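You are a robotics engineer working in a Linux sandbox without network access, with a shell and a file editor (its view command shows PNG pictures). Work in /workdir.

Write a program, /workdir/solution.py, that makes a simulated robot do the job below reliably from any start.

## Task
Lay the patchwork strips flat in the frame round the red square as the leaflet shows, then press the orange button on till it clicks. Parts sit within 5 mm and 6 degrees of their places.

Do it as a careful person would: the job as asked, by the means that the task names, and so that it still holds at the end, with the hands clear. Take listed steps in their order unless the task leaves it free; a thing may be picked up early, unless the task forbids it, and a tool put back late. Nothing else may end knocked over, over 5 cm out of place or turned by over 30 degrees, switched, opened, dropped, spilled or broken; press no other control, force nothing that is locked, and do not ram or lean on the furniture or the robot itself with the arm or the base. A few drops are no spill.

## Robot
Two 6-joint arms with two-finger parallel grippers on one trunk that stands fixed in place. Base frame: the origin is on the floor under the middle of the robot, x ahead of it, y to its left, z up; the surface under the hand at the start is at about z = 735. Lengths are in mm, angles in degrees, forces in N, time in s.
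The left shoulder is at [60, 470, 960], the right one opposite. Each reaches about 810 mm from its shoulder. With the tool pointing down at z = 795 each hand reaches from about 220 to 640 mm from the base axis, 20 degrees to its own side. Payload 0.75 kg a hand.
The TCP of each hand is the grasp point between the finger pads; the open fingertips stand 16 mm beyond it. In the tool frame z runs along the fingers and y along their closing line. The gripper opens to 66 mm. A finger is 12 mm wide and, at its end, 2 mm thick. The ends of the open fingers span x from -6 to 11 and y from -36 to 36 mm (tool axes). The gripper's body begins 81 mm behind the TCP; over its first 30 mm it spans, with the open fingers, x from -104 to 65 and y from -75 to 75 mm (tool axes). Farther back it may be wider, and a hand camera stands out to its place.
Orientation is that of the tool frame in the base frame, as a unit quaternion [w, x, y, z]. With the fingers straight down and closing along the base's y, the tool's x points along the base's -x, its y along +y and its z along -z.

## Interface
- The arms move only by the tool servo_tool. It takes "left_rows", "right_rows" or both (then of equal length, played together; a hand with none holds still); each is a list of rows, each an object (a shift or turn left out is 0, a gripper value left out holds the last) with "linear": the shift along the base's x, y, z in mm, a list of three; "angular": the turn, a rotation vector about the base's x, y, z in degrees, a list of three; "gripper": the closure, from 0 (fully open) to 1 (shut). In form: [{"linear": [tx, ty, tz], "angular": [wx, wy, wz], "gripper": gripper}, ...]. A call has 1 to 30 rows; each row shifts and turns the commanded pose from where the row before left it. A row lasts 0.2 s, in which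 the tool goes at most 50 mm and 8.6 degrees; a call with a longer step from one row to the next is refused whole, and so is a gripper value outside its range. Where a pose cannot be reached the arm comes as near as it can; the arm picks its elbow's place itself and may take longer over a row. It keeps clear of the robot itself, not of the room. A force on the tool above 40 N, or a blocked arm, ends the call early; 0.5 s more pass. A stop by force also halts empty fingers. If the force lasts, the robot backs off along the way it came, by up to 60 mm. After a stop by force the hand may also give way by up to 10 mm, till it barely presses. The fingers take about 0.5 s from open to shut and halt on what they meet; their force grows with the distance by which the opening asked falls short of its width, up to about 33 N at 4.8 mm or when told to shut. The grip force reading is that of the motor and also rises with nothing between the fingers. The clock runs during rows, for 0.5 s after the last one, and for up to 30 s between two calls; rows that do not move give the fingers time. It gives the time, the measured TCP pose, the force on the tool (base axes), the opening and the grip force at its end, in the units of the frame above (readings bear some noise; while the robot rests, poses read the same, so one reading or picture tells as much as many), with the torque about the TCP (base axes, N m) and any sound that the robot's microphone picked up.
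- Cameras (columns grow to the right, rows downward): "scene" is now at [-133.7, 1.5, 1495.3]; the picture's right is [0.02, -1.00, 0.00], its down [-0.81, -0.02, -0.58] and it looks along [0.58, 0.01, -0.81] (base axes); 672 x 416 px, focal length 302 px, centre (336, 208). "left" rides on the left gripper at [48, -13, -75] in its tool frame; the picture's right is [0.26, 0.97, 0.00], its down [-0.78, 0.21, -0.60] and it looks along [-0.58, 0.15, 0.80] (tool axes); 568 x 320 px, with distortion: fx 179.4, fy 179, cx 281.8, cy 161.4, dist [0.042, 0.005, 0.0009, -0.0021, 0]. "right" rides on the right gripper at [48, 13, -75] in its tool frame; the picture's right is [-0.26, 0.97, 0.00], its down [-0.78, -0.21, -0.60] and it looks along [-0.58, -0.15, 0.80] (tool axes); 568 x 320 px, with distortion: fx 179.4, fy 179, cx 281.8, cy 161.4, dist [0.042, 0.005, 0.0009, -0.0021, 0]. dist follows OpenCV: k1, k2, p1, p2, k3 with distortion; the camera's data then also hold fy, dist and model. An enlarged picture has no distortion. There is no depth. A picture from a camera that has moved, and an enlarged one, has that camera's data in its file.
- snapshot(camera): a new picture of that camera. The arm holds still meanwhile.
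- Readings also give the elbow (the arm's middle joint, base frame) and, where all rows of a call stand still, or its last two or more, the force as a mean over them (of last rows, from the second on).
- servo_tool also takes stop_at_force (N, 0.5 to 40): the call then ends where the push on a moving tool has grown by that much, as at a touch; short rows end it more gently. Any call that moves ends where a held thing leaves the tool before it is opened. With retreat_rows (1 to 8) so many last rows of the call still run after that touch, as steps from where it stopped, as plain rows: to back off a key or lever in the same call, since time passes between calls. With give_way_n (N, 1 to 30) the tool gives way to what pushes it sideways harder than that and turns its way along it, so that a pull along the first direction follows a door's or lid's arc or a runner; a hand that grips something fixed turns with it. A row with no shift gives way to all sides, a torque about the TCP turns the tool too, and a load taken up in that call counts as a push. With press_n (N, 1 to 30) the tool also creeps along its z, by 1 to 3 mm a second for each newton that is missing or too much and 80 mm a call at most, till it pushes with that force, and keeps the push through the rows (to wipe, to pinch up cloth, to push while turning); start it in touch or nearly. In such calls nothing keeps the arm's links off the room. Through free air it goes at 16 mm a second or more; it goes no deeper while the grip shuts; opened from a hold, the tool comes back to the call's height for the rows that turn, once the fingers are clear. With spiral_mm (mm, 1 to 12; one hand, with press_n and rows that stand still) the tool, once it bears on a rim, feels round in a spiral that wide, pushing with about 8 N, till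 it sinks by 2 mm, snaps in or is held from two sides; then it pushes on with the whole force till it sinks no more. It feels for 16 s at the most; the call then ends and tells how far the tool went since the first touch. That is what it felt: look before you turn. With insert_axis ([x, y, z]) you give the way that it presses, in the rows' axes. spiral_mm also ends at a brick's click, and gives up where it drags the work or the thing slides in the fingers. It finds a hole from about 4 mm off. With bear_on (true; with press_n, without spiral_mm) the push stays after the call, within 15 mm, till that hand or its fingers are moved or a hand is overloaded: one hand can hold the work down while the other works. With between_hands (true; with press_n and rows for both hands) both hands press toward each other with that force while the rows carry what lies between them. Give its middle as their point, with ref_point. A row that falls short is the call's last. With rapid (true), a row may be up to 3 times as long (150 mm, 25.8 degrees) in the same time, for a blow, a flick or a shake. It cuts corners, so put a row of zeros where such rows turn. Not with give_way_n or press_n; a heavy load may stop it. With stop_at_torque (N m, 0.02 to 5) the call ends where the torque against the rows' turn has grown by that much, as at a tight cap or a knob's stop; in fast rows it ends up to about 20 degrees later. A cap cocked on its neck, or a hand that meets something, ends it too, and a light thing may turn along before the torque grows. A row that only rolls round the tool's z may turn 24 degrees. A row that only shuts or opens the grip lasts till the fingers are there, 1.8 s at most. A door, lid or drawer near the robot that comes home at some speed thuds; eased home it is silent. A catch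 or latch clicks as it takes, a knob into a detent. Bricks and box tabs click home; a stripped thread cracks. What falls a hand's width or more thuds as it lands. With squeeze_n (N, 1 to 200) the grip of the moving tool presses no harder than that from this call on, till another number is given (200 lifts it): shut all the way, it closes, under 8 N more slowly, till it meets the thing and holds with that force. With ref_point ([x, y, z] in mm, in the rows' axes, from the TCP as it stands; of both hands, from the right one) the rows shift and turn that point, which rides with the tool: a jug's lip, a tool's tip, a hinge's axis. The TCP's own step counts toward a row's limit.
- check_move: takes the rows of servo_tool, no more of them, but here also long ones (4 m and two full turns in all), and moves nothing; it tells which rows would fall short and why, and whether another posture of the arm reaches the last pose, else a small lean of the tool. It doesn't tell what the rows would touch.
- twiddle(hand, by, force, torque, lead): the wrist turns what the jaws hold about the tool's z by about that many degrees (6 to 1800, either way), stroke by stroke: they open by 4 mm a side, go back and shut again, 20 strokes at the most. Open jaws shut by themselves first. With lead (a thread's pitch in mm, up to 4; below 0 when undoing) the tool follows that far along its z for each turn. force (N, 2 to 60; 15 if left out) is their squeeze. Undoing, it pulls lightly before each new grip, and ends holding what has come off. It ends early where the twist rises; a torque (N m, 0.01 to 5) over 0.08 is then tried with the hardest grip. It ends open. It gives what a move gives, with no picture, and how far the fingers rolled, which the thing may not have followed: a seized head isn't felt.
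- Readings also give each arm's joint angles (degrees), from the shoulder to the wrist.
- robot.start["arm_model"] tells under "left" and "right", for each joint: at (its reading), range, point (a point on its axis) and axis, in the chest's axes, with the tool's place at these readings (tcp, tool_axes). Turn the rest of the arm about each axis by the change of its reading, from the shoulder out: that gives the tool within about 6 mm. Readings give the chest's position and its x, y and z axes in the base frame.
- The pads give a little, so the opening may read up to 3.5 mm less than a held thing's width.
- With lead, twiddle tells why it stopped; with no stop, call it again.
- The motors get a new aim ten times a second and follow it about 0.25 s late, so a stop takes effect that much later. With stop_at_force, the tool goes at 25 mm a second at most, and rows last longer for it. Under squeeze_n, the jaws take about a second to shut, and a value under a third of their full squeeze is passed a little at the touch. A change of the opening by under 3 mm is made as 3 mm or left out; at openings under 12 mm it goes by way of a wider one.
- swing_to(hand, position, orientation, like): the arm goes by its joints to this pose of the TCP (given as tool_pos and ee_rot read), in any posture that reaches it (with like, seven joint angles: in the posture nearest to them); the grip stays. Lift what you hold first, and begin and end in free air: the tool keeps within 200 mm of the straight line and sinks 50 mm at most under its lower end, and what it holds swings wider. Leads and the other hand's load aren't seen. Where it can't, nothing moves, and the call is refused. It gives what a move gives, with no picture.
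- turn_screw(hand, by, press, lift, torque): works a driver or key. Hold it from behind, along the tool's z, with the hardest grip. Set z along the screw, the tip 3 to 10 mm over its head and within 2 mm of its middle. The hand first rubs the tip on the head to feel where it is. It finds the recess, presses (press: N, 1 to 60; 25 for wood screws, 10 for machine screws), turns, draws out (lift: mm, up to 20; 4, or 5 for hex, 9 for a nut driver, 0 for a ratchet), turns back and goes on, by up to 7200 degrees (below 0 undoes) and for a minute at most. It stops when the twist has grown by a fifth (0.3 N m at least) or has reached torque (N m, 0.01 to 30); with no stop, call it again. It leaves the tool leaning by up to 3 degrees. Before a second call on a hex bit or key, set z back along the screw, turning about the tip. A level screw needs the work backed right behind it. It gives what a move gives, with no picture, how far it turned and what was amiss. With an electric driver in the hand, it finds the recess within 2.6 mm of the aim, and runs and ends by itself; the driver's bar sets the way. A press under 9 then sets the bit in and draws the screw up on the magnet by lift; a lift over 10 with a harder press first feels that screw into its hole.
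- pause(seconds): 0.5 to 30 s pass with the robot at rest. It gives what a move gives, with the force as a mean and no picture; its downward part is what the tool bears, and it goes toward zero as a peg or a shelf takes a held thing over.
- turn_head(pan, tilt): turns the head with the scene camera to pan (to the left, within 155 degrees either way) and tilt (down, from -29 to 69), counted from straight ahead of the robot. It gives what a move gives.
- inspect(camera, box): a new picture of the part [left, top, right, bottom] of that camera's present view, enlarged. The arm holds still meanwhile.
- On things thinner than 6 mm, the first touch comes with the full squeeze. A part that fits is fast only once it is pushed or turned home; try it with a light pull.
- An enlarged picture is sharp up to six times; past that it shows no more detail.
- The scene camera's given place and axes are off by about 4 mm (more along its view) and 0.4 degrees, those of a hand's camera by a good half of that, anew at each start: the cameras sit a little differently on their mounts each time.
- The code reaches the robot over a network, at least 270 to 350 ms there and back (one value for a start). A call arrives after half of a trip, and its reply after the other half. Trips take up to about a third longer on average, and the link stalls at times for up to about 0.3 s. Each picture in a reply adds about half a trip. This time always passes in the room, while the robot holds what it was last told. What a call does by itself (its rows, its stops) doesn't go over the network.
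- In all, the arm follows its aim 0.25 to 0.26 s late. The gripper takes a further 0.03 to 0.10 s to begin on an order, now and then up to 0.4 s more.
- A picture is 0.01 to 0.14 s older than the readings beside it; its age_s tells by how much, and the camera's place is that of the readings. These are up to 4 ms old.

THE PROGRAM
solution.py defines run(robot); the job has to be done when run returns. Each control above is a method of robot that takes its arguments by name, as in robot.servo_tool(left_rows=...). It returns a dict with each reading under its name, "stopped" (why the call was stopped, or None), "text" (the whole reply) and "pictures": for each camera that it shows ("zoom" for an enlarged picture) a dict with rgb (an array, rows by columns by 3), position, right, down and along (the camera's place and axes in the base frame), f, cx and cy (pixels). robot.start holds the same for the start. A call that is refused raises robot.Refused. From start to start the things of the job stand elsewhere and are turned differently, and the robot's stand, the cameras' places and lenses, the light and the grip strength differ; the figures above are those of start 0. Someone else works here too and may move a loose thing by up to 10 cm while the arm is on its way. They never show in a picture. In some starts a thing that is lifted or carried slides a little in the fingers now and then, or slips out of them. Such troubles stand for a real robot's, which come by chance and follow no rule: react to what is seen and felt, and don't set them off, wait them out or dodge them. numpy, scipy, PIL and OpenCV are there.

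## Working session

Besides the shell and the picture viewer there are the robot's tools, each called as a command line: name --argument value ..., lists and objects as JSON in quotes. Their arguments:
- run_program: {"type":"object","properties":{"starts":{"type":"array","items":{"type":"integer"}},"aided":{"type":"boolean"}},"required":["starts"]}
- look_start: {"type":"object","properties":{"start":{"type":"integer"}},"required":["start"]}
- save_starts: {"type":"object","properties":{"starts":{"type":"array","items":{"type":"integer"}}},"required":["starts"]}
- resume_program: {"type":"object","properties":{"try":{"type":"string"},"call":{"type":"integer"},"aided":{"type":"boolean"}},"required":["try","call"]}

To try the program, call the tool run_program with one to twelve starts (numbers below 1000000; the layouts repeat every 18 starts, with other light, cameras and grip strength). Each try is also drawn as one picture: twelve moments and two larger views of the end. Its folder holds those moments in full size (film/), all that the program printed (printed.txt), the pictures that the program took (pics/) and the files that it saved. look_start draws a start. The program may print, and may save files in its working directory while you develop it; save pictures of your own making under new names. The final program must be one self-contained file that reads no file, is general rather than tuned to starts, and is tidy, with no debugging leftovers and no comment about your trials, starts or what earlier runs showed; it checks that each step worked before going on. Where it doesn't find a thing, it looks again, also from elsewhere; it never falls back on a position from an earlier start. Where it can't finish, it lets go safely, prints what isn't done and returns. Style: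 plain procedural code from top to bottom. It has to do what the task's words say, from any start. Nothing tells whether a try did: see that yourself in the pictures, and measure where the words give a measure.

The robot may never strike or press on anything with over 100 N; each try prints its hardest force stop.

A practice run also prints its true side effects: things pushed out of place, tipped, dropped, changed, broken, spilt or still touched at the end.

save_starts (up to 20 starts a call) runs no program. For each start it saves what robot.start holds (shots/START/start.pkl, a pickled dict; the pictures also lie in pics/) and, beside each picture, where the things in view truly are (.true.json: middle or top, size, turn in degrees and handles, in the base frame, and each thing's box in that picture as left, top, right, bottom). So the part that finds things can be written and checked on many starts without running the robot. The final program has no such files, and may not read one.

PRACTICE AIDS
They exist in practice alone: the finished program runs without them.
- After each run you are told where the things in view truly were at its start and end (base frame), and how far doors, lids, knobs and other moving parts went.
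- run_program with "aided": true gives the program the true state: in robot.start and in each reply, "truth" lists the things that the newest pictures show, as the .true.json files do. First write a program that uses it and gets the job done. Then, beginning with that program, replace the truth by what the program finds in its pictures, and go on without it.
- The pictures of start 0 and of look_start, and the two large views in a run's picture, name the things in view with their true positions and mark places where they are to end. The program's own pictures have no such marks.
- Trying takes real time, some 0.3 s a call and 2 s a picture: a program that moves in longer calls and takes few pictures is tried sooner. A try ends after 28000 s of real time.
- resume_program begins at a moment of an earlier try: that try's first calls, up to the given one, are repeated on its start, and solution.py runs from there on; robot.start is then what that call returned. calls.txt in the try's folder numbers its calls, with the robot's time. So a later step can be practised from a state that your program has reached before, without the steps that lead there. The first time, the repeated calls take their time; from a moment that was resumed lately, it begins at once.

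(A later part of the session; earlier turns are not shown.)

```bash
cd /workdir && cat src/g_hands.py
```

```text
# ---------------------------------------------------------------- handling the pieces

CARRY_Z = MAT_Z + PIN_TOP + 15    # the underside of what is carried


def lowest_point(arm, tool):
    """The height of the fingers' ends, or of the underside of what they hold."""
    points = corners_of(arm["held"], arm["grip"]) if arm["held"] else finger_points(arm["opening"], [0])
    return apply(tool, points)[..., 2].min()


def raised(arm, tool, least=0.0):
    """The tool pose lifted to where it can travel, and by least at any rate."""
    return shift(z=max(CARRY_Z - lowest_point(arm, tool), least)) @ tool


def lift_hand(arm, least):
    """Raises the hand to where it can travel, as far as the arm will go."""
    goal = shift(z=max(CARRY_Z - lowest_point(arm, true_pose(arm)), least)) @ arm["read"]
    for _ in range(3):
        follow(arm, line(arm["read"], goal, 9))
        if goal[2, 3] - arm["read"][2, 3] < 8:
            return


def holds_something(arm):
    return arm["held"] is not None and arm["opening"] > 8


def reach_for(job, piece, plan):
    """Brings the open fingers down round a piece, looking twice on the way whether it lies as planned."""
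    arm, bodies = plan["arm"], job["bodies"]
    to_lay, planned, seemed_flat = plan["base"] is bodies["frame"], resting(piece), piece["sure"]
    travel(job, arm, raised(arm, planned @ plan["take"], 35), opening_for(piece) + 14)
    for doubt in (2.0, 0.7):
        fit = look_at_lying(job, arm, piece, doubt, take_look(job, arm))
        turned = np.linalg.norm(twist_between(planned, resting(piece))[3:])
        easier = piece["laid"] or piece["sure"] and fit["support"] > 0.7 and not seemed_flat and piece["tries"] % 3
        if turned > 15 or quarter_roll(bodies, piece) != plan["roll"] or easier or to_lay and not piece["sure"]:
            raise Setback(f"the {piece['name']} lies otherwise than it seemed")
        if doubt > 1:
            go_straight(arm, shift(z=19) @ resting(piece) @ plan["take"], within=3, opening=opening_for(piece))
    # Beside the mat's edge or other things the fingers may have to stop short.
    tools = np.array([shift(z=lift) @ resting(piece) @ plan["take"] for lift in np.arange(0, 2 if to_lay else 9, 0.5)])
    fingers = np.concatenate([finger_points(opening, [0, 0.1, 0.2]) for opening in (arm["opening"], WIDTH)])
    for obstacles in (located(bodies, but=piece), [bodies["mat"]]):
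        room = clearance(points_at(tools, fingers.reshape(-1, 3)), obstacles).min(1)
        if room.max() > 0.7:
            break
    piece["stale"] = True
    go_straight(arm, tools[np.argmax(room > 0.7)], step=5, within=1.5 if to_lay or piece["turns"] > 2 else 2.5)


def take_up(job, piece, plan):
    arm, bodies = plan["arm"], job["bodies"]
    reach_for(job, piece, plan)
    set_fingers(arm, 0)
    narrow = arm["opening"] < THICK + 0.7
    if piece["turns"] == 2 and arm["opening"] > THICK - 3 and narrow != bool(plan["roll"]):
        piece["felt on side"] = narrow
        set_fingers(arm, opening_for(piece))
        raise Setback(f"the {piece['name']} feels otherwise than it looked")
    piece.pop("felt on side", None)

    # The fingers centre the piece and square it up; only its place and pitch between them stay as they were.
    spin = turn(z=yaw_of(plan["take"] @ turn(z=90)) - 90)
    grip = inverse(true_pose(arm)) @ resting(piece) @ spin
    along = unit(grip[:3, 0] * [1, 0, 1])
    grip[:3] = np.c_[along, Y, np.cross(along, Y), grip[:3, 3] * [1, 0, 1]]
    arm.update(held=piece, grip=grip @ inverse(spin) @ turn(x=plan["roll"]))
    arm["refuge"] = piece["pose"] if plan["base"] is bodies["frame"] else plan["base"]["pose"] @ plan["end"]
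    note("  shut", arm["opening"], "depth", corners_of(piece, piece["pose"])[:, 2].max() - apply(true_pose(arm), finger_points(20, [0]))[..., 2].min())  # dev
    piece.update(sure=False, laid=False)
    lift_hand(arm, 20)
    if not holds_something(arm):
        raise Setback(f"the {piece['name']} is not in the fingers")


def tool_for(arm, plan, offset):
    """The tool pose that brings the held piece to its end, shifted by offset."""
    return shift(*offset) @ plan["base"]["pose"] @ plan["end"] @ inverse(arm["grip"])


def carry(job, plan, offset):
    arm = plan["arm"]
    travel(job, arm, raised(arm, tool_for(arm, plan, offset), 20))
    if not holds_something(arm):
        raise Setback(f"the {arm['held']['name']} slipped out")
    look_at_held(job, arm, 2.0)


def release(arm, gap=10.0):
    piece = arm["held"]
    piece["pose"] = true_pose(arm) @ arm["grip"]
    arm["held"] = None
    set_fingers(arm, arm["opening"] + gap)


def set_aside(job, piece, plan):
    """Sets the held piece down on a free spot; a strip that lay on its side is let go so that it falls flat."""
    arm = plan["arm"]
    carry(job, plan, 0 * Z)
    go_straight(arm, tool_for(arm, plan, 12 * Z), within=3)
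    look_at_held(job, arm, 0.7)
    go_straight(arm, tool_for(arm, plan, (-2.5 if plan["roll"] else 0.5) * Z), step=4, free=False)
    dev_step(job, arm, piece, "down")  # dev
    release(arm)
    piece["rests"].append(piece["pose"][:3, 3])
    if plan["roll"]:
        back = -unit(true_pose(arm)[:3, 2] * [1, 1, 0])
        go_straight(arm, shift(*20 * back + 2 * Z) @ true_pose(arm), step=5, free=False)
        piece["pose"] = flat_pose(job["bodies"], piece, piece["pose"]) @ shift(y=6 * np.sign(plan["roll"]))


def height_left(arm, plan):
    return (true_pose(arm) - tool_for(arm, plan, 0 * Z))[2, 3]


def lay_strip(job, piece, plan):
    """Lowers the held strip outside its place, slides it up against the others and lets it go."""
    arm, at_wall = plan["arm"], piece["ring"] == len(RINGS)
    gap = min((6 if at_wall else 11) + 1.5 * piece["tries"], 18)
    carry(job, plan, gap * place_of(job["bodies"], piece)[:3, 1])
    along, outward = place_of(job["bodies"], piece)[:3, :2].T
    # An end that is to lie against the frame's wall is kept a little away from it.
    ease = at_wall * inverse(piece["place"])[0, 3] / 6 * along
    go_straight(arm, tool_for(arm, plan, ease + gap * outward + (THICK + 4) * Z), within=2.5)
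    look_at_held(job, arm, 0.7)
    fingers = apply(tool_for(arm, plan, 0 * Z), finger_points(WIDTH, [0]))[..., 2].min()
    height = np.clip(MAT_Z + FLOOR + THICK + 2 - fingers, WALL - FLOOR + 1 if at_wall else 6, 11)
    go_straight(arm, tool_for(arm, plan, ease + gap * outward + height * Z), step=4, within=1.7)
    dev_step(job, arm, piece, "low %.1f" % height)  # dev
    if height_left(arm, plan) > height + 3:
        raise Setback(f"the {piece['name']} has come down on something")
    go_straight(arm, tool_for(arm, plan, ease - 3.5 * outward + height * Z), step=2, free=False)
    dev_step(job, arm, piece, "snug")  # dev
    stopped_at = twist_between(tool_for(arm, plan, 0 * Z), true_pose(arm))[:3] @ outward
    slack = np.clip(stopped_at, -1.5, 0.5) if at_wall else np.clip(stopped_at + 0.8, -0.7, 2)
    go_straight(arm, tool_for(arm, plan, ease + slack * outward + (height - 1) * Z), within=1.7, free=False)
    dev_step(job, arm, piece, "easy")  # dev
    release(arm, 6)
    dev_step(job, arm, piece, "free")  # dev
    piece["pose"] = place_of(job["bodies"], piece)


def find_pin(job, piece, plan):
    """Lowers the held square or button till the pin is in its hole; misses are followed by tries round about."""
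    arm, is_square = plan["arm"], piece["ring"] == 0
    clear = PIN_TOP - piece["place"][2, 3] + piece["size"][2] / 2
    for attempt in range(8):
        spot = apply(turn(z=137 * attempt), 1.3 * np.sqrt(attempt) * X)
        go_straight(arm, tool_for(arm, plan, spot + (clear + 6) * Z), step=5, within=3)
        look_at_held(job, arm, 0.7)
        line_up(arm, tool_for(arm, plan, spot + (clear - 2) * Z))
        dev_step(job, arm, piece, "over")  # dev
        bear_down(arm, 13)
        dev_step(job, arm, piece, "on")  # dev
        if is_square:
            go_straight(arm, shift(z=-10) @ true_pose(arm), step=2, free=False)
        if arm["clicks"] or height_left(arm, plan) < clear - (7 if is_square else 3):
            return
        go_straight(arm, shift(z=7) @ true_pose(arm), step=3, free=False)
    raise Setback(f"the {piece['name']} does not go onto the pin")


def press_till_click(arm, button):
    for force in (14, 19, 24, 29):
        if not arm["clicks"]:
            bear_down(arm, force)
            note("PRESS", force, arm["clicks"], arm["read"][:3, 3])  # dev
    button["clicked"] = arm["clicks"] > 0


def fit_on_pin(job, piece, plan):
    arm = plan["arm"]
    carry(job, plan, 0 * Z)
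    arm["clicks"] = 0
    find_pin(job, piece, plan)
    if piece["ring"] == 0:
        go_straight(arm, shift(z=-height_left(arm, plan)) @ true_pose(arm), step=2, free=False)
    else:
        press_till_click(arm, piece)
    dev_step(job, arm, piece, "home")  # dev
    release(arm)
    piece["pose"] = place_of(job["bodies"], piece)


def withdraw(job, arm):
    """Puts down what the hand still holds, and takes the arm out of the scene camera's way."""
    if holds_something(arm) and "refuge" in arm:
        back = arm.pop("refuge") @ inverse(arm["grip"])
        lift_hand(arm, 5)
        travel(job, arm, raised(arm, back, 20))
        go_straight(arm, shift(z=2) @ back, step=5, free=False)
    elif holds_something(arm):
        below = leaning_pose(job["bodies"], arm["held"], true_pose(arm) @ arm["grip"])
        fall = (below - true_pose(arm) @ arm["grip"])[2, 3] + 3
        follow(arm, line(arm["read"], shift(z=fall) @ arm["read"], 4), free=False)
    elif arm["held"]:
        arm["held"]["pose"], arm["held"] = None, None
    if arm["held"]:
        release(arm)
    if np.linalg.norm(twist_between(arm["read"], parking_pose(arm))[:3]) > 50:
        lift_hand(arm, 15)
        travel(job, arm, parking_pose(arm))


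def look_after(job, arm, piece):
    """Lifts the hand off a piece, and looks how it and its neighbours in the frame have come to lie."""
    bodies, frame = job["bodies"], job["bodies"]["frame"]
    piece.update(sure=False, laid=False)
    lift_hand(arm, 15)
    set_fingers(arm, 55)
    look, at_place = take_look(job, arm), near_place(bodies, piece, -1)
    if at_place:
        withdraw(job, arm)
        job["close"] = zoom(job, frame["pose"][:3, 3], 5.2)
        track_frame(job, job["close"], 0.85 * frame["usual support"])
    fit = look_at_lying(job, arm, piece, 0.7, look)
    piece["stale"] = fit["support"] < 0.6
    for other in pieces(bodies)[::-1]:
        if at_place and other is not piece and near_place(bodies, other):
            follow_laid(bodies, fit["views"], other)
    note("AFTER", piece["name"], piece["laid"], misfit(bodies, piece) if at_place else piece["sure"], fit["support"])  # dev


def move_piece(job, piece, frame_pose, keep_clear):
    plan = plan_move(job, piece, frame_pose, keep_clear)
    take_up(job, piece, plan)
    if plan["base"] is job["bodies"]["mat"]:
        set_aside(job, piece, plan)
    elif piece["turns"] == 2:
        lay_strip(job, piece, plan)
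    else:
        fit_on_pin(job, piece, plan)
    look_after(job, plan["arm"], piece)


def stances_at_edge(opening, depth):
    """Tool poses with the fingers' ends so deep against an edge that runs along y, to push it along x."""
    stances = []
    for yaw in range(0, 360, 180 if opening else 45):
        for lean in range(-36, 43, 6):
            pose = turn(z=yaw) @ turn(y=-lean) @ DOWN
            fingers = apply(pose, finger_points(opening, np.linspace(0, 0.4, 15))).reshape(-1, 3)
            lowest = fingers[:, 2].min()
            front = fingers[fingers[:, 2] < lowest + max(depth - 1.5, 0.3), 0].max()
            stances.append(shift(-front, 0, -depth - lowest) @ pose)
    return np.array(stances)


def stand_by(job, edge, opening, depth, first, last):
    """Brings the handier arm's fingers to an edge in the frame's axes, for a stroke between two offsets from it.

    Returns the arm and its pose at the end of the stroke.
    """
    bodies, frame = job["bodies"], job["bodies"]["frame"]
    strokes = edge @ np.array([shift(*first), shift(*last)]) @ stances_at_edge(opening, depth)[:, None]
    leans = np.degrees(np.arccos(-strokes[:, 0, 2, 2].clip(-1, 1)))
    costs = np.array([pose_cost(arm, frame["pose"] @ strokes[:, 0], opening, located(bodies))
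                      + pose_cost(arm, frame["pose"] @ strokes[:, 1], opening, [bodies["mat"], bodies["leaflet"]])
                      for arm in job["arms"]]) + (leans / 25) ** 2
    if np.isinf(costs.min()):
        raise Setback("out of reach")
    a, k = np.unravel_index(costs.argmin(), costs.shape)
    arm, (start, end) = job["arms"][a], strokes[k]
    note("STAND", arm["name"], as_numbers(frame["pose"] @ end), costs.min())  # dev
    travel(job, arm, raised(arm, frame["pose"] @ start, 20), opening)
    locate_hand(job, arm, 2.0)
    go_straight(arm, shift(z=14) @ frame["pose"] @ start, within=2.5)
    locate_hand(job, arm, 0.7)
    go_straight(arm, frame["pose"] @ start, step=5, within=1.7)
    return arm, frame["pose"] @ end


def slide_frame(job, distance):
    """Draws the frame nearer, or pushes it away, by its near wall with two spread fingers."""
    frame = job["bodies"]["frame"]
    edge, depth = (shift(-OUTER, 0, WALL), 9) if distance > 0 else (shift(-INNER, 0, WALL) @ turn(z=180), 6.5)
    note("SLIDE", distance)  # dev
    arm, end = stand_by(job, edge, WIDEST, depth, -5 * X, abs(distance) * X)
    error = error_near(arm, arm["read"])
    # The drag holds the fingers back, and on a pull it would lift them over the wall; their aim allows for that.
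    against = shift(9, 0, 0) if distance > 0 else shift(-10, 0, -6)
    follow(arm, [against @ pose for pose in line(arm["read"], moved(end, -error), 5)], free=False)
    note("      slid", twist_between(moved(end, -error), arm["read"]), arm["force"])  # dev
    arm["sightings"].append((arm["read"], error))
    go_straight(arm, shift(*-4 * np.sign(distance) * frame["pose"][:3, 0] + 2 * Z) @ true_pose(arm), step=2)
    move_frame(job, frame["pose"] @ shift(distance))


def push_home(job, piece):
    """Pushes a strip that sticks out of its place by its side or its end, or presses down what stands proud."""
    bodies, (length, width, thick) = job["bodies"], piece["size"]
    out = misfit(bodies, piece)
    tipped = (inverse(place_of(bodies, piece)) @ piece["pose"])[0, 2]
    side = np.argmax(np.r_[out[:3], np.minimum(out[3], 2.5)])
    if side == piece.get("pushed") == 3:
        # What pressing has not brought down hangs on the frame's wall, by its raised end or by its side.
        side = 0 if abs(tipped) * length < 3 else 1 if tipped < 0 else 2
    piece["pushed"] = side
    note("PUSH", piece["name"], side, out)  # dev
    if side == 3:
        edge = piece["place"] @ shift(np.clip(-15 * tipped, -0.3, 0.3) * length, 0, thick / 2)
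        arm, end = stand_by(job, edge, 0, 0, (out[3] + 5) * Z, -7 * Z)
    else:
        edge = piece["place"] @ turn(z=(-90, 180, 0)[side]) @ shift(-(length if side else width) / 2, 0, thick / 2)
        opening = 0 if side else min(length - 20, WIDEST)
        depth = 9 if piece["ring"] < 3 else 5 if piece["sure"] else 3.5
        arm, end = stand_by(job, edge, opening, depth, -(max(out[side], 1) + 6) * X, (0.7 if side else 3.5) * X)
    start = true_pose(arm)
    dev_step(job, arm, piece, "ready")  # dev
    go_straight(arm, end, step=2, free=False)
    dev_step(job, arm, piece, "pushed")  # dev
    go_straight(arm, start, step=4, free=False)
    piece["pose"] = place_of(bodies, piece)
    look_after(job, arm, piece)


def press_home(job, button):
    """Presses with shut fingers on the button that sits on the pin but has not clicked."""
    arm, end = stand_by(job, button["place"] @ shift(z=button["size"][2] / 2), 0, 0, 11 * Z, 2 * Z)
    line_up(arm, end)
    arm["clicks"] = 0
    press_till_click(arm, button)
    look_after(job, arm, button)
```

```bash
cd /workdir && cat src/d_motion.py
```

```text
# ---------------------------------------------------------------- moving the arms

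UPPER_ARM = np.hypot(60.0, 300.0)
CRANK = np.degrees(np.arctan2(60.0, 300.0))
FOREARM = 300.0
HAND = 199.8
DOWN = np.diag([-1.0, 1.0, -1.0, 1.0])
WIDEST = 66.0
TRUNK = np.array([178.0, 880.0])    # the gripper has to stay ahead of this x or above this z

# Joint angles within which the arm is at ease, and those it is not to be asked to pass.
EASY = np.array([[-150, -60, 56, -120, 30, -140], [150, 55, 150, 120, 105, 140]])
LIMITS = np.array([[-170, -95, 36, -165, 12, -165], [170, 67, 170, 165, 120, 165]])

# A joint rests short of its aim by its sag, and by its friction against the way it came.
FRICTION = np.array([0.15, 1.25, 0.38, 0.13, 0.18, 0.16])
SAG_SPREAD = np.array([0.12, 0.3, 0.3, 0.3, 0.6, 0.2])
WANDER = np.diag([0.8, 0.8, 1.2, 0.13, 0.13, 0.13])    # mm and degrees by which the aim itself strays
SHOULDER = np.eye(6)[1]
SHOULDER_STIFFNESS = 2950.0                            # N mm per degree


def joint_angles(arm, poses):
    """Joint angles for an array of tool poses, with the elbow up; out of reach the arm is straight."""
    wrist = poses[..., :3, 3] - HAND * poses[..., :3, 2] - arm["shoulder"]
    far = np.linalg.norm(wrist, axis=-1)
    waist = np.arctan2(wrist[..., 1], wrist[..., 0])
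    bend = np.arccos(np.clip((far ** 2 - UPPER_ARM ** 2 - FOREARM ** 2) / (2 * UPPER_ARM * FOREARM), -1, 1))
    lift = np.arccos(wrist[..., 2] / far) - np.arctan2(FOREARM * np.sin(bend), UPPER_ARM + FOREARM * np.cos(bend))
    side = np.stack([-np.sin(waist), np.cos(waist), 0 * waist], -1)
    along = np.cross(side, Z) * np.sin(lift + bend)[..., None] + Z * np.cos(lift + bend)[..., None]
    M = np.stack([np.cross(side, along), side, along], -2) @ poses[..., :3, :3]
    angles = [waist, lift, bend, np.arctan2(M[..., 1, 2], M[..., 0, 2]),
              np.arccos(np.clip(M[..., 2, 2], -1, 1)), np.arctan2(M[..., 2, 1], -M[..., 2, 0])]
    return np.degrees(np.stack(angles, -1)) + [0, -CRANK, CRANK, 0, 0, 0]


def tool_pose(arm, q):
    elbow = shift(*arm["shoulder"]) @ turn(z=q[0]) @ turn(y=q[1]) @ shift(60, 0, 300) @ turn(y=q[2])
    return elbow @ shift(z=FOREARM) @ turn(z=q[3]) @ turn(y=q[4]) @ turn(z=q[5]) @ shift(z=HAND)


def take_readings(arm, reply):
    w, x, y, z = reply[arm["name"] + "_ee_rot"]
    arm["read"] = shift(*reply[arm["name"] + "_tool_pos"])
    arm["read"][:3, :3] = Rotation.from_quat([x, y, z, w]).as_matrix()
    arm["opening"] = reply[arm["name"] + "_opening"]
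    arm["force"] = np.array(reply[arm["name"] + "_contact_force"])
    arm["clicks"] += any(sound in str(reply.get("heard")) for sound in ("click", "snap"))


def forget_sag(arm):
    """Starts afresh from the pose that is read, when the commanded one is not known."""
    arm["command"] = arm["read"]
    arm["doubt"][:6, :6] += (10 * WANDER) ** 2


def make_arm(robot, name, side):
    arm = {"robot": robot, "name": name, "side": side, "shoulder": np.array([60.0, 470.0 * side, 960.0]),
           "sightings": [], "grey": np.zeros(2), "held": None, "clicks": 0, "usual support": 0.0,
           "friction": FRICTION, "doubt": np.diag(np.r_[np.zeros(6), 0.15 * FRICTION] ** 2)}
    take_readings(arm, robot.start)
    arm["given camera"] = arm["camera"] = inverse(arm["read"]) @ as_view(robot.start["pictures"][name])["pose"]
    forget_sag(arm)
    return arm


def send(arm, commands, opening=None, may_stop=False):
    """Plays commanded poses as rows; false if the arm could not follow them all."""
    rows = []
    for command in commands:
        twist = twist_between(arm["command"], command)
        parts = int(max(np.linalg.norm(twist[:3]) / 49, np.linalg.norm(twist[3:]) / 8.5)) + 1
        rows += [{"linear": (twist[:3] / parts).tolist(), "angular": (twist[3:] / parts).tolist()}] * parts
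        arm["command"] = command
    if opening is not None:
        rows[0] = dict(rows[0], gripper=float(np.clip(1 - opening / WIDEST, 0, 1)))
    for first in range(0, len(rows), 30):
        reply = arm["robot"].servo_tool(**{arm["name"] + "_rows": rows[first:first + 30]})
        take_readings(arm, reply)
        if reply["stopped"] or "out of reach" in reply["text"]:
            note("SHORT", [line[50:170] for line in reply["text"].splitlines() if "reach" in line])  # dev
            forget_sag(arm)
            if reply["stopped"] and not may_stop:
                raise Setback(reply["stopped"])
            return False
    return True


def joint_loads(arm, pose):
    """Factors on the joints' friction: that of the shoulder grows with the reach."""
    return 1 + SHOULDER * (np.linalg.norm((pose[:3, 3] - arm["shoulder"])[:2]) - 500) / 650


def learn_lag(arm, goal, way, stuck, travel):
    """Kalman update of the tool's sag and the joints' friction, from how far a move has missed its joint angles."""
    pose = tool_pose(arm, goal)
    jacobian = 100 * np.array([twist_between(pose, tool_pose(arm, goal + nudge)) for nudge in np.eye(6) / 100]).T
    # A joint that has hardly gone anywhere may lag by more than it seems to.
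    drift = np.c_[jacobian * (SAG_SPREAD * min(travel / 60, 1) + 0.06 * stuck), (0.25 + min(travel / 25, 2)) * WANDER]
    noise = np.c_[jacobian * (abs(way) < 1), WANDER]
    effect, doubt = np.c_[np.eye(6), -jacobian * way * joint_loads(arm, pose)], arm["doubt"]
    doubt[:6, :6] += drift @ drift.T
    gain = doubt @ effect.T @ inverse(effect @ doubt @ effect.T + noise @ noise.T)
    doubt -= gain @ effect @ doubt
    sag, friction = np.split(gain @ twist_between(pose, arm["read"]), 2)
    arm["friction"] = np.clip(arm["friction"] + friction, 0.6 * FRICTION, 1.5 * FRICTION)
    # Rows count from the last command, so taking it to lie lower makes the next ones allow for the sag.
    arm["command"] = moved(pose, sag)


def follow(arm, poses, opening=None, free=True):
    """Leads the read pose through poses, aiming each joint past its goal by its friction."""
    q = joint_angles(arm, np.array([arm["read"], *poses]))
    way, turned_at, aims = np.zeros(6), q[0], []
    for before, after, pose in zip(q, q[1:], poses):
        turned_at = np.where(way * (after - before) < 0, before, turned_at)
        way = np.clip(way + (after - before) / 0.08, -1, 1)
        aims.append(after + arm["friction"] * way * joint_loads(arm, pose))
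    if send(arm, [tool_pose(arm, aim) for aim in aims + 3 * aims[-1:] + [q[-1]]], opening) and free:
        gone = way * (joint_angles(arm, arm["read"]) - turned_at)
        learn_lag(arm, q[-1], way, gone < 0.1, np.linalg.norm(q[-1] - q[0]))


def line(start, end, step):
    twist = twist_between(start, end)
    count = int(max(np.linalg.norm(twist[:3]) / step, np.linalg.norm(twist[3:]) / 6, 1)) + 1
    return [moved(start, twist * (k + 1) / count) for k in range(count)]


def error_near(arm, pose):
    """The twist from the read to the true tool pose, by the sightings of the hand in like postures."""
    if not arm["sightings"]:
        return np.zeros(6)
    twists = np.array([twist for _, twist in arm["sightings"]])
    apart = np.array([np.linalg.norm(twist_between(seen, pose) * [1, 1, 1, 3, 3, 1]) for seen, _ in arm["sightings"]])
    return twists[-1] if apart[-1] < 60 else np.average(twists, 0, (50 + apart) ** -4.0)


def true_pose(arm):
    return moved(arm["read"], error_near(arm, arm["read"]))


def strain(arm, poses):
    """How near an array of poses takes the joints to their limits or the gripper to the trunk: 0 at ease, 1 there."""
    joints = (joint_angles(arm, poses)[..., None, :] - EASY) / (LIMITS - EASY)
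    worst = np.maximum(joints.max((-1, -2)), 0)
    near = poses[..., 0, 3] < TRUNK[0] + 170
    room = (points_at(poses[near], gripper_points(0)[48:80])[..., ::2] - TRUNK).max(-1).min(-1)
    worst[near] = np.maximum(worst[near], 1 - room / 15)
    return worst


def go_straight(arm, goal, step=8.0, within=99.0, opening=None, free=True):
    """Moves the tool along a line, and corrects a few times till it is within so many millimetres."""
    target = moved(goal, -error_near(arm, arm["read"]))
    if strain(arm, target[None])[0] > 1.6:
        raise Setback("out of reach")
    for _ in range(7):
        height = arm["read"][2, 3]
        follow(arm, line(arm["read"], target, step), opening, free)
        miss = twist_between(target, arm["read"])
        note("      miss", miss, arm["force"][2])  # dev
        if np.linalg.norm(miss) < within:
            return
        if free and miss[2] > 2.5 and height - arm["read"][2, 3] < 0.4 and arm["force"][2] > 7:
            send(arm, [shift(z=8 + 2 * miss[2]) @ arm["command"]] * 3)
            forget_sag(arm)
            raise Setback("the hand has come down on something")
        within *= 1.15
    if np.linalg.norm(miss) > 8:
        raise Setback("the hand does not get where it should")


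def line_up(arm, goal):
    """Hovers just above the goal, at a point from which the shoulder alone will bring the tool down to it."""
    target = moved(goal, -error_near(arm, arm["read"]))
    above = tool_pose(arm, joint_angles(arm, target) - 0.65 * SHOULDER)
    slope = (target - above)[:3, 3]
    for within in np.linspace(0.5, 1.4, 12):
        follow(arm, line(arm["read"], above, 3))
        miss = (arm["read"] - target)[:3, 3]
        note("      line", miss - slope * miss[2] / slope[2], miss[2])  # dev
        if np.linalg.norm(miss - slope * miss[2] / slope[2]) < within:
            return


def bear_down(arm, force):
    """Lowers the tool and leans on it, gradually, with up to so many newtons, then eases off.

    Most of the arm's give is in its shoulder; with only that joint aimed too low, the tool does not skid.
    """
    q = joint_angles(arm, arm["read"])
    give = SHOULDER * np.linalg.norm((arm["read"][:3, 3] - arm["shoulder"])[:2]) / SHOULDER_STIFFNESS
    send(arm, [tool_pose(arm, q + min(push, force) * give) for push in np.arange(4, force + 5, 1.5)], may_stop=True)
    send(arm, [arm["read"]], may_stop=True)


def set_fingers(arm, opening):
    send(arm, [arm["command"]] * 3, opening)


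def as_numbers(pose):
    """Place, yaw, pitch and roll of a tool pose, counted from pointing down."""
    return np.r_[pose[:3, 3], Rotation.from_matrix((pose @ DOWN)[:3, :3]).as_euler("ZYX", degrees=True)]


def as_poses(numbers):
    poses = np.tile(np.eye(4), (len(numbers), 1, 1))
    poses[:, :3, :3] = Rotation.from_euler("ZYX", numbers[:, 3:], degrees=True).as_matrix()
    poses[:, :3, 3] = numbers[:, :3]
    return poses @ DOWN


def points_at(poses, points):
    """The points as each of an array of poses carries them."""
    return points @ poses[..., :3, :3].swapaxes(-1, -2) + poses[..., None, :3, 3]


def routes(start, end, stops):
    """Ways from start to end: turning either way round, on the move or at one of the stops."""
    for laps in (-1, 0, 1):
        last = end + [0, 0, 0, 360 * laps, 0, 0]
        if abs(last[3] - start[3]) < 345:
            yield [start, last]
            for stop in [start[:2], end[:2], *stops]:
                for shares in ((0.5, 0.5), (0.1, 0.9)):
                    yield [start, *(np.r_[stop, (start + share * (last - start))[2:]] for share in shares), last]


def travel(job, arm, goal, opening=None):
    """Goes from one pose above the table to another by the shortest way that the arm can follow."""
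    mat, points = job["bodies"]["mat"], gripper_points(arm["opening"])
    load = np.zeros((1, 3))
    if arm["held"]:
        points, load = np.r_[points, corners_of(arm["held"], arm["grip"])], arm["grip"][None, :3, 3]
    errors = error_near(arm, arm["read"]), error_near(arm, goal)
    stops = [[x, y * arm["side"]] for x in (340, 410, 480, 550) for y in (120, 220, 320)]
    ways = []
    for route in routes(as_numbers(true_pose(arm)), as_numbers(goal), stops):
        counts = [int(max(np.linalg.norm((b - a)[:3]) / 32, np.linalg.norm((b - a)[3:]) / 7.5)) + 1
                  for a, b in zip(route, route[1:])]
        poses = as_poses(np.concatenate([np.linspace(a, b, n + 1)[1:] for a, b, n in zip(route, route[1:], counts)]))
        reads = moved(poses, -np.mean(errors, 0))
        faults = (ramp(strain(arm, reads), 1.0, 1.6).sum() + (abs(np.diff(joint_angles(arm, reads), axis=0)) > 30).sum()
                  + ramp(clearance(points_at(poses, points), [job["bodies"]["leaflet"]]).min(1), 10, -10).sum())
        brink = ramp(apply(inverse(mat["pose"]), points_at(poses, load))[..., 0] + MAT[0] / 2, 40, 0).sum()
        ways.append((len(poses) + 100 * faults + 3 * brink * bool(arm["held"]), faults, poses))
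    _, faults, poses = min(ways, key=lambda way: way[0])
    note("    travel", len(poses), faults)  # dev
    if faults > 3 and goal[2, 3] < MAT_Z + 200:
        raise Setback("no way there")
    follow(arm, [moved(pose, -error) for pose, error in zip(poses, np.linspace(*errors, len(poses) + 1)[1:])], opening)


def parking_pose(arm):
    return shift(220, 490 * arm["side"], 1070) @ DOWN
```

```bash
cd /workdir && cat src/e_look.py
```

```text
# ---------------------------------------------------------------- keeping track of the table and the hands


def arm_cover(arm):
    """The gripper and forearm, as a body that hides things from the scene camera."""
    tool, q = true_pose(arm), joint_angles(arm, arm["read"])
    forearm = apply(inverse(turn(z=q[3]) @ turn(y=q[4]) @ turn(z=q[5]) @ shift(z=HAND)),
                    corners([-30, -35, -FOREARM], [30, 35, 20]))
    solids = [convex(points, 3.0, shortest=999) for points in [forearm, *(corners(*box) for box in GRIPPER_BOXES)]]
    return [{"name": "arm", "pose": tool, "solids": solids},
            {"name": "fingers", "pose": tool, "solids": finger_solids(arm["opening"], 1.5)}]


def zoom(job, point, factor):
    """An enlarged picture of the scene round a point."""
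    scene = job["scene"]
    size = np.array(scene["rgb"].shape[1::-1])
    half = size / 2 / factor
    middle = np.clip(project(scene, point), half, size - half)
    reply = job["robot"].inspect(camera="scene", box=np.r_[middle - half, middle + half].astype(int).tolist())
    covers = [cover for arm in job["arms"] for cover in arm_cover(arm)]
    return dict(as_view(reply["pictures"]["zoom"]), pose=scene["pose"], grey=scene["grey"], covers=covers)


def hand_view(job, arm):
    """A picture of the hand's camera, placed where the hand is thought to be."""
    view = as_view(job["robot"].snapshot(camera=arm["name"])["pictures"][arm["name"]])
    arm["read"] = view["pose"] @ inverse(arm["given camera"])
    tool = true_pose(arm)
    if arm["held"]:
        arm["held"]["pose"] = tool @ arm["grip"]
    view.update(pose=tool @ arm["camera"], covers=arm_cover(arm)[1:])
    grey = mat_grey(view, job["bodies"])
    arm["grey"] = view["grey"] = arm["grey"] if grey is None else grey
    return view


def fingertips(arm, pose):
    return {"name": "fingers", "colour": "grey", "pose": pose, "solids": fingertip_solids(arm["opening"])}


def place_of(bodies, piece):
    return bodies["frame"]["pose"] @ piece["place"]


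def in_frame(bodies, piece):
    return piece["pose"] is not None and beyond(bodies["frame"], OUTER, piece["pose"][:3, 3]) < 0


def move_frame(job, pose):
    """Notes a new pose of the frame, and takes along what lies in it."""
    bodies = job["bodies"]
    change = pose @ inverse(bodies["frame"]["pose"])
    for piece in pieces(bodies):
        if in_frame(bodies, piece) and all(arm["held"] is not piece for arm in job["arms"]):
            piece["pose"] = change @ piece["pose"]
    bodies["frame"]["pose"] = pose


def track_frame(job, view, least):
    """Follows a small shift of the frame, and returns the share of its edges that agree."""
    bodies = job["bodies"]
    fit = fit_body([view], bodies["frame"], located(bodies), flat_spread(6, 1.5))
    note("    frame", twist_between(bodies["frame"]["pose"], fit["pose"])[[0, 1, 5]], fit["support"])  # dev
    unmoved = np.linalg.norm(twist_between(bodies["frame"]["pose"], fit["pose"])) < 2.5
    if fit["support"] < least * (0.78 if unmoved else 1):
        raise Setback("the frame is not where it was")
    move_frame(job, fit["pose"])
    return fit["support"]


def rigour(job):
    """A factor on how well pictures must agree: when setback follows setback, it is the view that is poor."""
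    return 0.9 ** max(job["setbacks"] - 1, 0)


def take_look(job, arm):
    """Pictures from the hand's camera and of the hand from the scene camera."""
    frame = job["bodies"]["frame"]
    near = hand_view(job, arm)
    tool = true_pose(arm)
    at_frame = beyond(frame, OUTER, tool[:3, 3]) < 15
    far = zoom(job, frame["pose"][:3, 3] + 20 * Z if at_frame else tool[:3, 3] - 25 * Z, 4.8)
    if at_frame:
        track_frame(job, far, 0.78 * rigour(job) * frame["usual support"])
    return {"near": near, "far": far, "read": arm["read"], "fingers": fingertips(arm, tool)}


def locate_hand(job, arm, doubt, piece=None, look=None):
    """Finds out where the hand truly is, and with it a piece that it holds or is near."""
    bodies, look = job["bodies"], look or take_look(job, arm)
    near, far, tool = look["near"], look["far"], look["fingers"]["pose"]
    origin = tool[:3, 3]
    hand, still = doubt * np.diag([2, 2, 2, 0.7, 0.7, 0.7]), np.zeros((6, 6))
    guesses = [(tool, still, 0)] if not piece else ways_to_sit(arm) if arm["held"] else ways_to_lie(bodies, piece)
    marks = [(near, body, np.c_[-hand, still]) for body in located(bodies, but=piece) if body["sure"]]
    marks.append((dict(far, covers=far["covers"][::2]), look["fingers"], np.c_[hand, still]))
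    if piece and not arm["held"] and near_place(bodies, piece, -1):
        # The arm hides much of the frame, so what lies there is taken from the last picture without it.
        far = job["close"]
    dev_case(job, arm, piece, doubt, look, far, guesses)  # dev
    fits = []
    for pose, spread, favour in guesses:
        own = np.c_[hand if arm["held"] else still, recentred(spread, pose, origin)]
        links = [(near, dict(piece, pose=pose), own - np.c_[hand, still]),
                 (far, dict(piece, pose=pose), own)] if piece else []
        unknowns, trusts = fit_edges(marks + links, located(bodies), origin)
        fits.append({"tool": moved(tool, hand @ unknowns[:6]), "pose": about(origin, own @ unknowns) @ pose,
                     "marks": support(trusts[:len(marks)]), "support": support(trusts[-2:]), "favour": favour})
        fits[-1].update(trusts=trusts, guess=len(fits) - 1)  # dev
    best = max(fits, key=lambda fit: fit["support"] + 0.5 * fit["marks"] + fit["favour"])
    dev_look(job, arm, piece, look, far, fits, best, len(marks))  # dev
    if piece and best["support"] < 0.3:
        piece["stale"] = True
        raise Setback(f"the {piece['name']} is not where it should be")
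    if best["marks"] < 0.6 * rigour(job) * arm["usual support"]:
        raise Setback("the table does not look as it did")
    arm["sightings"].append((look["read"], twist_between(look["read"], best["tool"])))
    return dict(best, views=[moved_view(near, best["tool"] @ inverse(tool)), far])


def calibrate(job, arm):
    """Learns how the camera sits on the hand by the outline of the fingers, then where the hand truly is."""
    links = []
    for x, y, height, opening in ((0, 400, 200, 66), (-60, 300, 140, 45), (-40, 200, 110, 30)):
        above = job["bodies"]["mat"]["pose"] @ shift(x, y * arm["side"], height)
        travel(job, arm, above @ turn(z=-50 * arm["side"]) @ DOWN, opening)
        view = dict(hand_view(job, arm), pose=arm["camera"], covers=[])
        links.append((view, fingertips(arm, np.eye(4)), -2.5 * np.eye(6, 3)))
    unknowns, trusts = fit_edges(links, [], 0 * X)
    note("mount", 2.5 * unknowns, support(trusts))  # dev
    arm["camera"] = shift(*2.5 * unknowns) @ arm["camera"]
    for doubt in (3.5, 2.0, 3.5, 2.0):
        agreement = locate_hand(job, arm, doubt)["marks"]
        if agreement > 0.45 and doubt < 3:
            arm["usual support"] = agreement
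            return
    arm["sightings"].clear()
    raise Setback(f"the {arm['name']} hand's camera does not show the table as expected")


def roll_of(pose):
    return np.degrees(np.arctan2(pose[2, 1], pose[2, 2]))


def resting(piece):
    """The piece's pose without its roll about its own length."""
    return piece["pose"] @ turn(x=-roll_of(piece["pose"]))


def flat_pose(bodies, piece, pose):
    x, y, _ = pose[:3, 3]
    return shift(x, y, ground_height(bodies, piece, pose[:3, 3]) + piece["size"][2] / 2) @ turn(z=yaw_of(pose))


def rise_of(bodies, piece):
    """How far the piece's corners are, at most, from where they would be if it lay flat."""
    flat = flat_pose(bodies, piece, piece["pose"])
    return abs(corners_of(piece, piece["pose"]) - corners_of(piece, flat))[:, 2].max()


def rolled(flat, angle):
    """A strip's pose once it has rolled from lying flat onto an edge or onto its side."""
    height = abs(turn(x=angle)[2, 1:3]) @ [WIDTH, THICK]
    return flat @ shift(z=(height - THICK) / 2) @ turn(x=angle)


def ways_to_lie(bodies, piece):
    """How a piece may lie, as (pose, spread, favour): aslant, flat or on its side; by its place also propped up."""
    pose, length = piece["pose"], piece["size"][0]
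    flat, is_strip = flat_pose(bodies, piece, pose), piece["turns"] == 2
    firm = own_spread(flat, [2, 2, 0.6], [2, 0, 0.5 + 100 / length])
    loose = own_spread(resting(piece), [3, 3, 3.5], [10, min(8, 400 / length), 1 + 150 / length])
    ways = [(pose, loose, 0)] + [(pose @ turn(x=90), loose, -0.02)] * (is_strip and not piece["sure"])
    at_place = near_place(bodies, piece, -1)
    if not at_place and not lies_level(bodies, piece, flat):
        return ways + [(leaning_pose(bodies, piece, pose), 0.5 * loose, 0.1)]
    ways += [(flat, firm, 0.17)] + [(rolled(flat, 90), firm, 0.04)] * is_strip
    if is_strip and at_place:
        at_wall = piece["ring"] == len(RINGS)
        lift = WALL - FLOOR - 1.5 if at_wall else THICK
        ways += [(flat @ shift(z=lift / 2) @ turn(y=end * np.degrees(lift / length)), firm, 0.12) for end in (-1, 1)]
        aside = shift(*3 * place_of(bodies, piece)[:3, 1]) @ flat
        ways += [(rolled(aside, angle), firm, 0.02) for angle in (-50, 50) if not at_wall]
    return ways


def look_at_lying(job, arm, piece, doubt, look):
    """Finds out from two sides how a piece lies; one that does not seem to lie flat is fitted once more."""
    bodies = job["bodies"]
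    for _ in range(2):
        fit = locate_hand(job, arm, doubt, piece, look)
        piece["pose"] = fit["pose"] @ turn(x=180 * (abs(roll_of(fit["pose"])) > 135))
        piece["sure"] = rise_of(bodies, piece) < 3
        if piece["sure"]:
            piece["pose"] = flat_pose(bodies, piece, piece["pose"])
            break
    snug = near_place(bodies, piece) and misfit(bodies, piece).max() < min(3.3 + 0.3 * piece["tries"], 4.8)
    piece["laid"] = piece["sure"] and snug and fit["support"] > 0.45
    return fit


def ways_to_sit(arm):
    """How the held piece may sit in the fingers: about as it was taken, or after a slide."""
    tool, pose = true_pose(arm), arm["held"]["pose"]
    pads = tool @ shift(3, 0, TIP - 3)
    spreads = own_spread(tool, [1.2, 0.6, 0.8], [1, 1, 0.8]), own_spread(tool, [6, 0.6, 2.5], [1, 6, 0.8])
    return [(pose, recentred(spread, pads, pose[:3, 3]), favour) for spread, favour in zip(spreads, (0.14, 0))]


def look_at_held(job, arm, doubt):
    """Finds out where the hand is and how the piece sits in its fingers."""
    fit = locate_hand(job, arm, doubt, arm["held"])
    arm["held"]["pose"], arm["grip"] = fit["pose"], inverse(fit["tool"]) @ fit["pose"]


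def table_views(job):
    return [zoom(job, apply(job["bodies"]["mat"]["pose"], [0, y, 0]), 2.6) for y in (305, -305)]


def first_look(job):
    """Finds the mat and the leaflet, and learns the scene camera's true place and colour cast."""
    robot, bodies = job["robot"], job["bodies"]
    robot.turn_head(pan=0, tilt=50)
    scene = job["scene"] = as_view(robot.snapshot(camera="scene")["pictures"]["scene"])
    views = [zoom(job, np.array([440, y, MAT_Z]), 2.2) for y in (300, -300)]
    plan = plan_view(views)
    grey = np.median(plan["tints"][plan["seen"]], 0)[:2]
    correction, agreement = find_mat([dict(view, grey=grey) for view in views], plan, bodies)
    note("mat", twist_between(scene["pose"], correction @ scene["pose"]), agreement)  # dev
    if agreement < 0.3:
        raise Setback("the mat is not to be seen")
    scene["pose"] = correction @ scene["pose"]
    scene["grey"] = np.mean([mat_grey(view, bodies) for view in views], 0)
    bodies["leaflet"]["pose"] = find_leaflet(plan, bodies)


def has_changed(plan, before, piece):
    """Whether the spot where a piece lay looks different now."""
    spot = (beyond(piece, piece["size"][:2] / 2 + 3, plan["points"]) < 0) & plan["seen"] & before["seen"]
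    change = (plan["tints"] - before["tints"])[spot] * [1, 1, 0.5]
    return not spot.any() or np.mean(np.linalg.norm(change, axis=1) > 0.09) > 0.04


def near_place(bodies, piece, upright=0.8):
    """Whether a strip lies about in its place, so that a push will right it, or the square or button is on the pin."""
    if piece["pose"] is None:
        return False
    off = inverse(place_of(bodies, piece)) @ piece["pose"]
    if piece["turns"] > 2:
        return np.linalg.norm(off[:3, 3]) < 4.5 and off[2, 2] > 0.9
    return np.linalg.norm(off[:3, 3] * [0.65, 1, 1]) < 16 and abs(off[0, 0]) > 0.97 and off[2, 2] > upright


def misfit(bodies, piece):
    """How far a piece sticks out of its place: outward, at either end, and upward."""
    local = apply(inverse(place_of(bodies, piece)) @ piece["pose"], piece["solids"][0]["points"])
    ways = np.array([Y, X, -X, Z]).T
    return (local @ ways).max(0) - (piece["solids"][0]["points"] @ ways).max(0)


def follow_laid(bodies, views, piece):
    """Follows a shift of a piece that lies in the frame; false if it is not seen there though nothing hides it."""
    others, pose, yaw = located(bodies, but=piece), piece["pose"], 0.3 + 50 / piece["size"][0]
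    spine = apply(pose, np.linspace([-0.45, 0, 0.5], [0.45, 0, 0.5], 10) * piece["size"])
    if hidden(views[-1]["pose"][:3, 3], spine, others).mean() > 0.45:
        return True
    fit, shifts = fit_body(views, piece, others, flat_spread(1.3, yaw)), []
    if piece["turns"] == 2 and any(lies_level(bodies, piece, pose @ shift(x)) for x in (-7, 7)):
        shifts.append((own_spread(pose, [6, 1.5, 0], [0, 0, yaw]), 0.02))
    if piece["ring"] < 5 and fit["support"] < 0.65:
        shifts.append((own_spread(pose, [10, 7, 0] if piece["ring"] else [1, 1, 0], [0, 0, 5 * yaw]), 0.15))
    for spread, margin in shifts:
        other = fit_body(views, piece, others, spread)
        if other["support"] > fit["support"] + margin and (margin > 0.1 or lies_level(bodies, piece, other["pose"])):
            fit = other
            if margin > 0.1: note("  wide", piece["name"], fit["support"], twist_between(pose, fit["pose"]), dev_err(piece, fit["pose"]))  # dev
    seen = fit["support"] > 0.33 and tint_error(views, piece, fit["pose"], others) < 1.2
    if len(views) == 1 and (fit["support"] < 0.5 or not seen): note("  weak", piece["name"], fit["support"], seen)  # dev
    if seen:
        piece["pose"] = fit["pose"]
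    return seen


def look_round(job):
    """Brings the poses of the frame and of all pieces up to date; those not found have none."""
    bodies, frame = job["bodies"], job["bodies"]["frame"]
    views = table_views(job)
    plan = plan_view(views)
    pose = find_frame(views, plan, bodies)
    frame.update(sure=True, pose=pose if frame["pose"] is None else frame["pose"])
    move_frame(job, pose @ turn(z=90 * round((yaw_of(frame["pose"]) - yaw_of(pose)) / 90)))
    close = job["close"] = zoom(job, pose[:3, 3], 5.2)
    frame["usual support"] = track_frame(job, close, 0.4)
    for piece in pieces(bodies):
        if piece["laid"] and piece["pose"] is None:
            piece.update(pose=place_of(bodies, piece), sure=True)
        stale = piece.pop("stale", None)
        if piece["pose"] is not None and not near_place(bodies, piece):
            if has_changed(plan, job["plan"], piece) if stale is None else stale:
                piece["pose"] = None
    job["plan"] = plan
    search(views, plan, bodies)
    for piece in pieces(bodies)[::-1]:
        if near_place(bodies, piece) and not follow_laid(bodies, [close], piece):
            piece["pose"] = None
    search(views, plan, bodies)
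    dev_round(job, close)  # dev


def search(views, plan, bodies):
    """Looks for the pieces whose poses are not known: the long ones first, and the pale ones last."""
    for piece in sorted(pieces(bodies), key=lambda p: (p["colour"] in ("white", "cream"), -p["size"][0])):
        if piece["pose"] is not None:
            continue
        fits = [find_piece(views, plan, bodies, piece, located(bodies))]
        if piece["tries"] and not (fits[0] and fits[0]["sure"]):
            # What has been in a hand may have come to lie on other pieces.
            alike = [body for body in located(bodies) if "size" not in body or body["colour"] == piece["colour"]]
            fits.append(find_piece(views, plan, bodies, piece, alike))
        if any(fits):
            fit = max(filter(None, fits), key=lambda fit: fit["merit"])
            piece.update(pose=fit["pose"], sure=fit["sure"], laid=piece["laid"] and fit["sure"])
            if piece["tries"] or not fit["sure"] or BOT.n > 12: note("  found", piece["name"], fit["pose"][:3, 3], fit["sure"], fit["support"], np.array(fit["all"]), dev_err(piece, fit["pose"]))  # dev


def search_from_above(job, piece):
    """Flies the hands' cameras over the table for a piece that the scene camera does not show."""
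    bodies = job["bodies"]
    for arm in job["arms"]:
        for x, y in ((-80, 420), (40, 300), (-80, 120)):
            above = bodies["mat"]["pose"] @ shift(x, y * arm["side"], 200)
            travel(job, arm, above @ turn(y=-10) @ DOWN, WIDEST)
            views = locate_hand(job, arm, 2.5)["views"][:1]
            search(views, plan_view(views), bodies)
            if piece["pose"] is not None:
                return
        travel(job, arm, parking_pose(arm))
    raise Setback(f"the {piece['name']} is nowhere to be seen")
```

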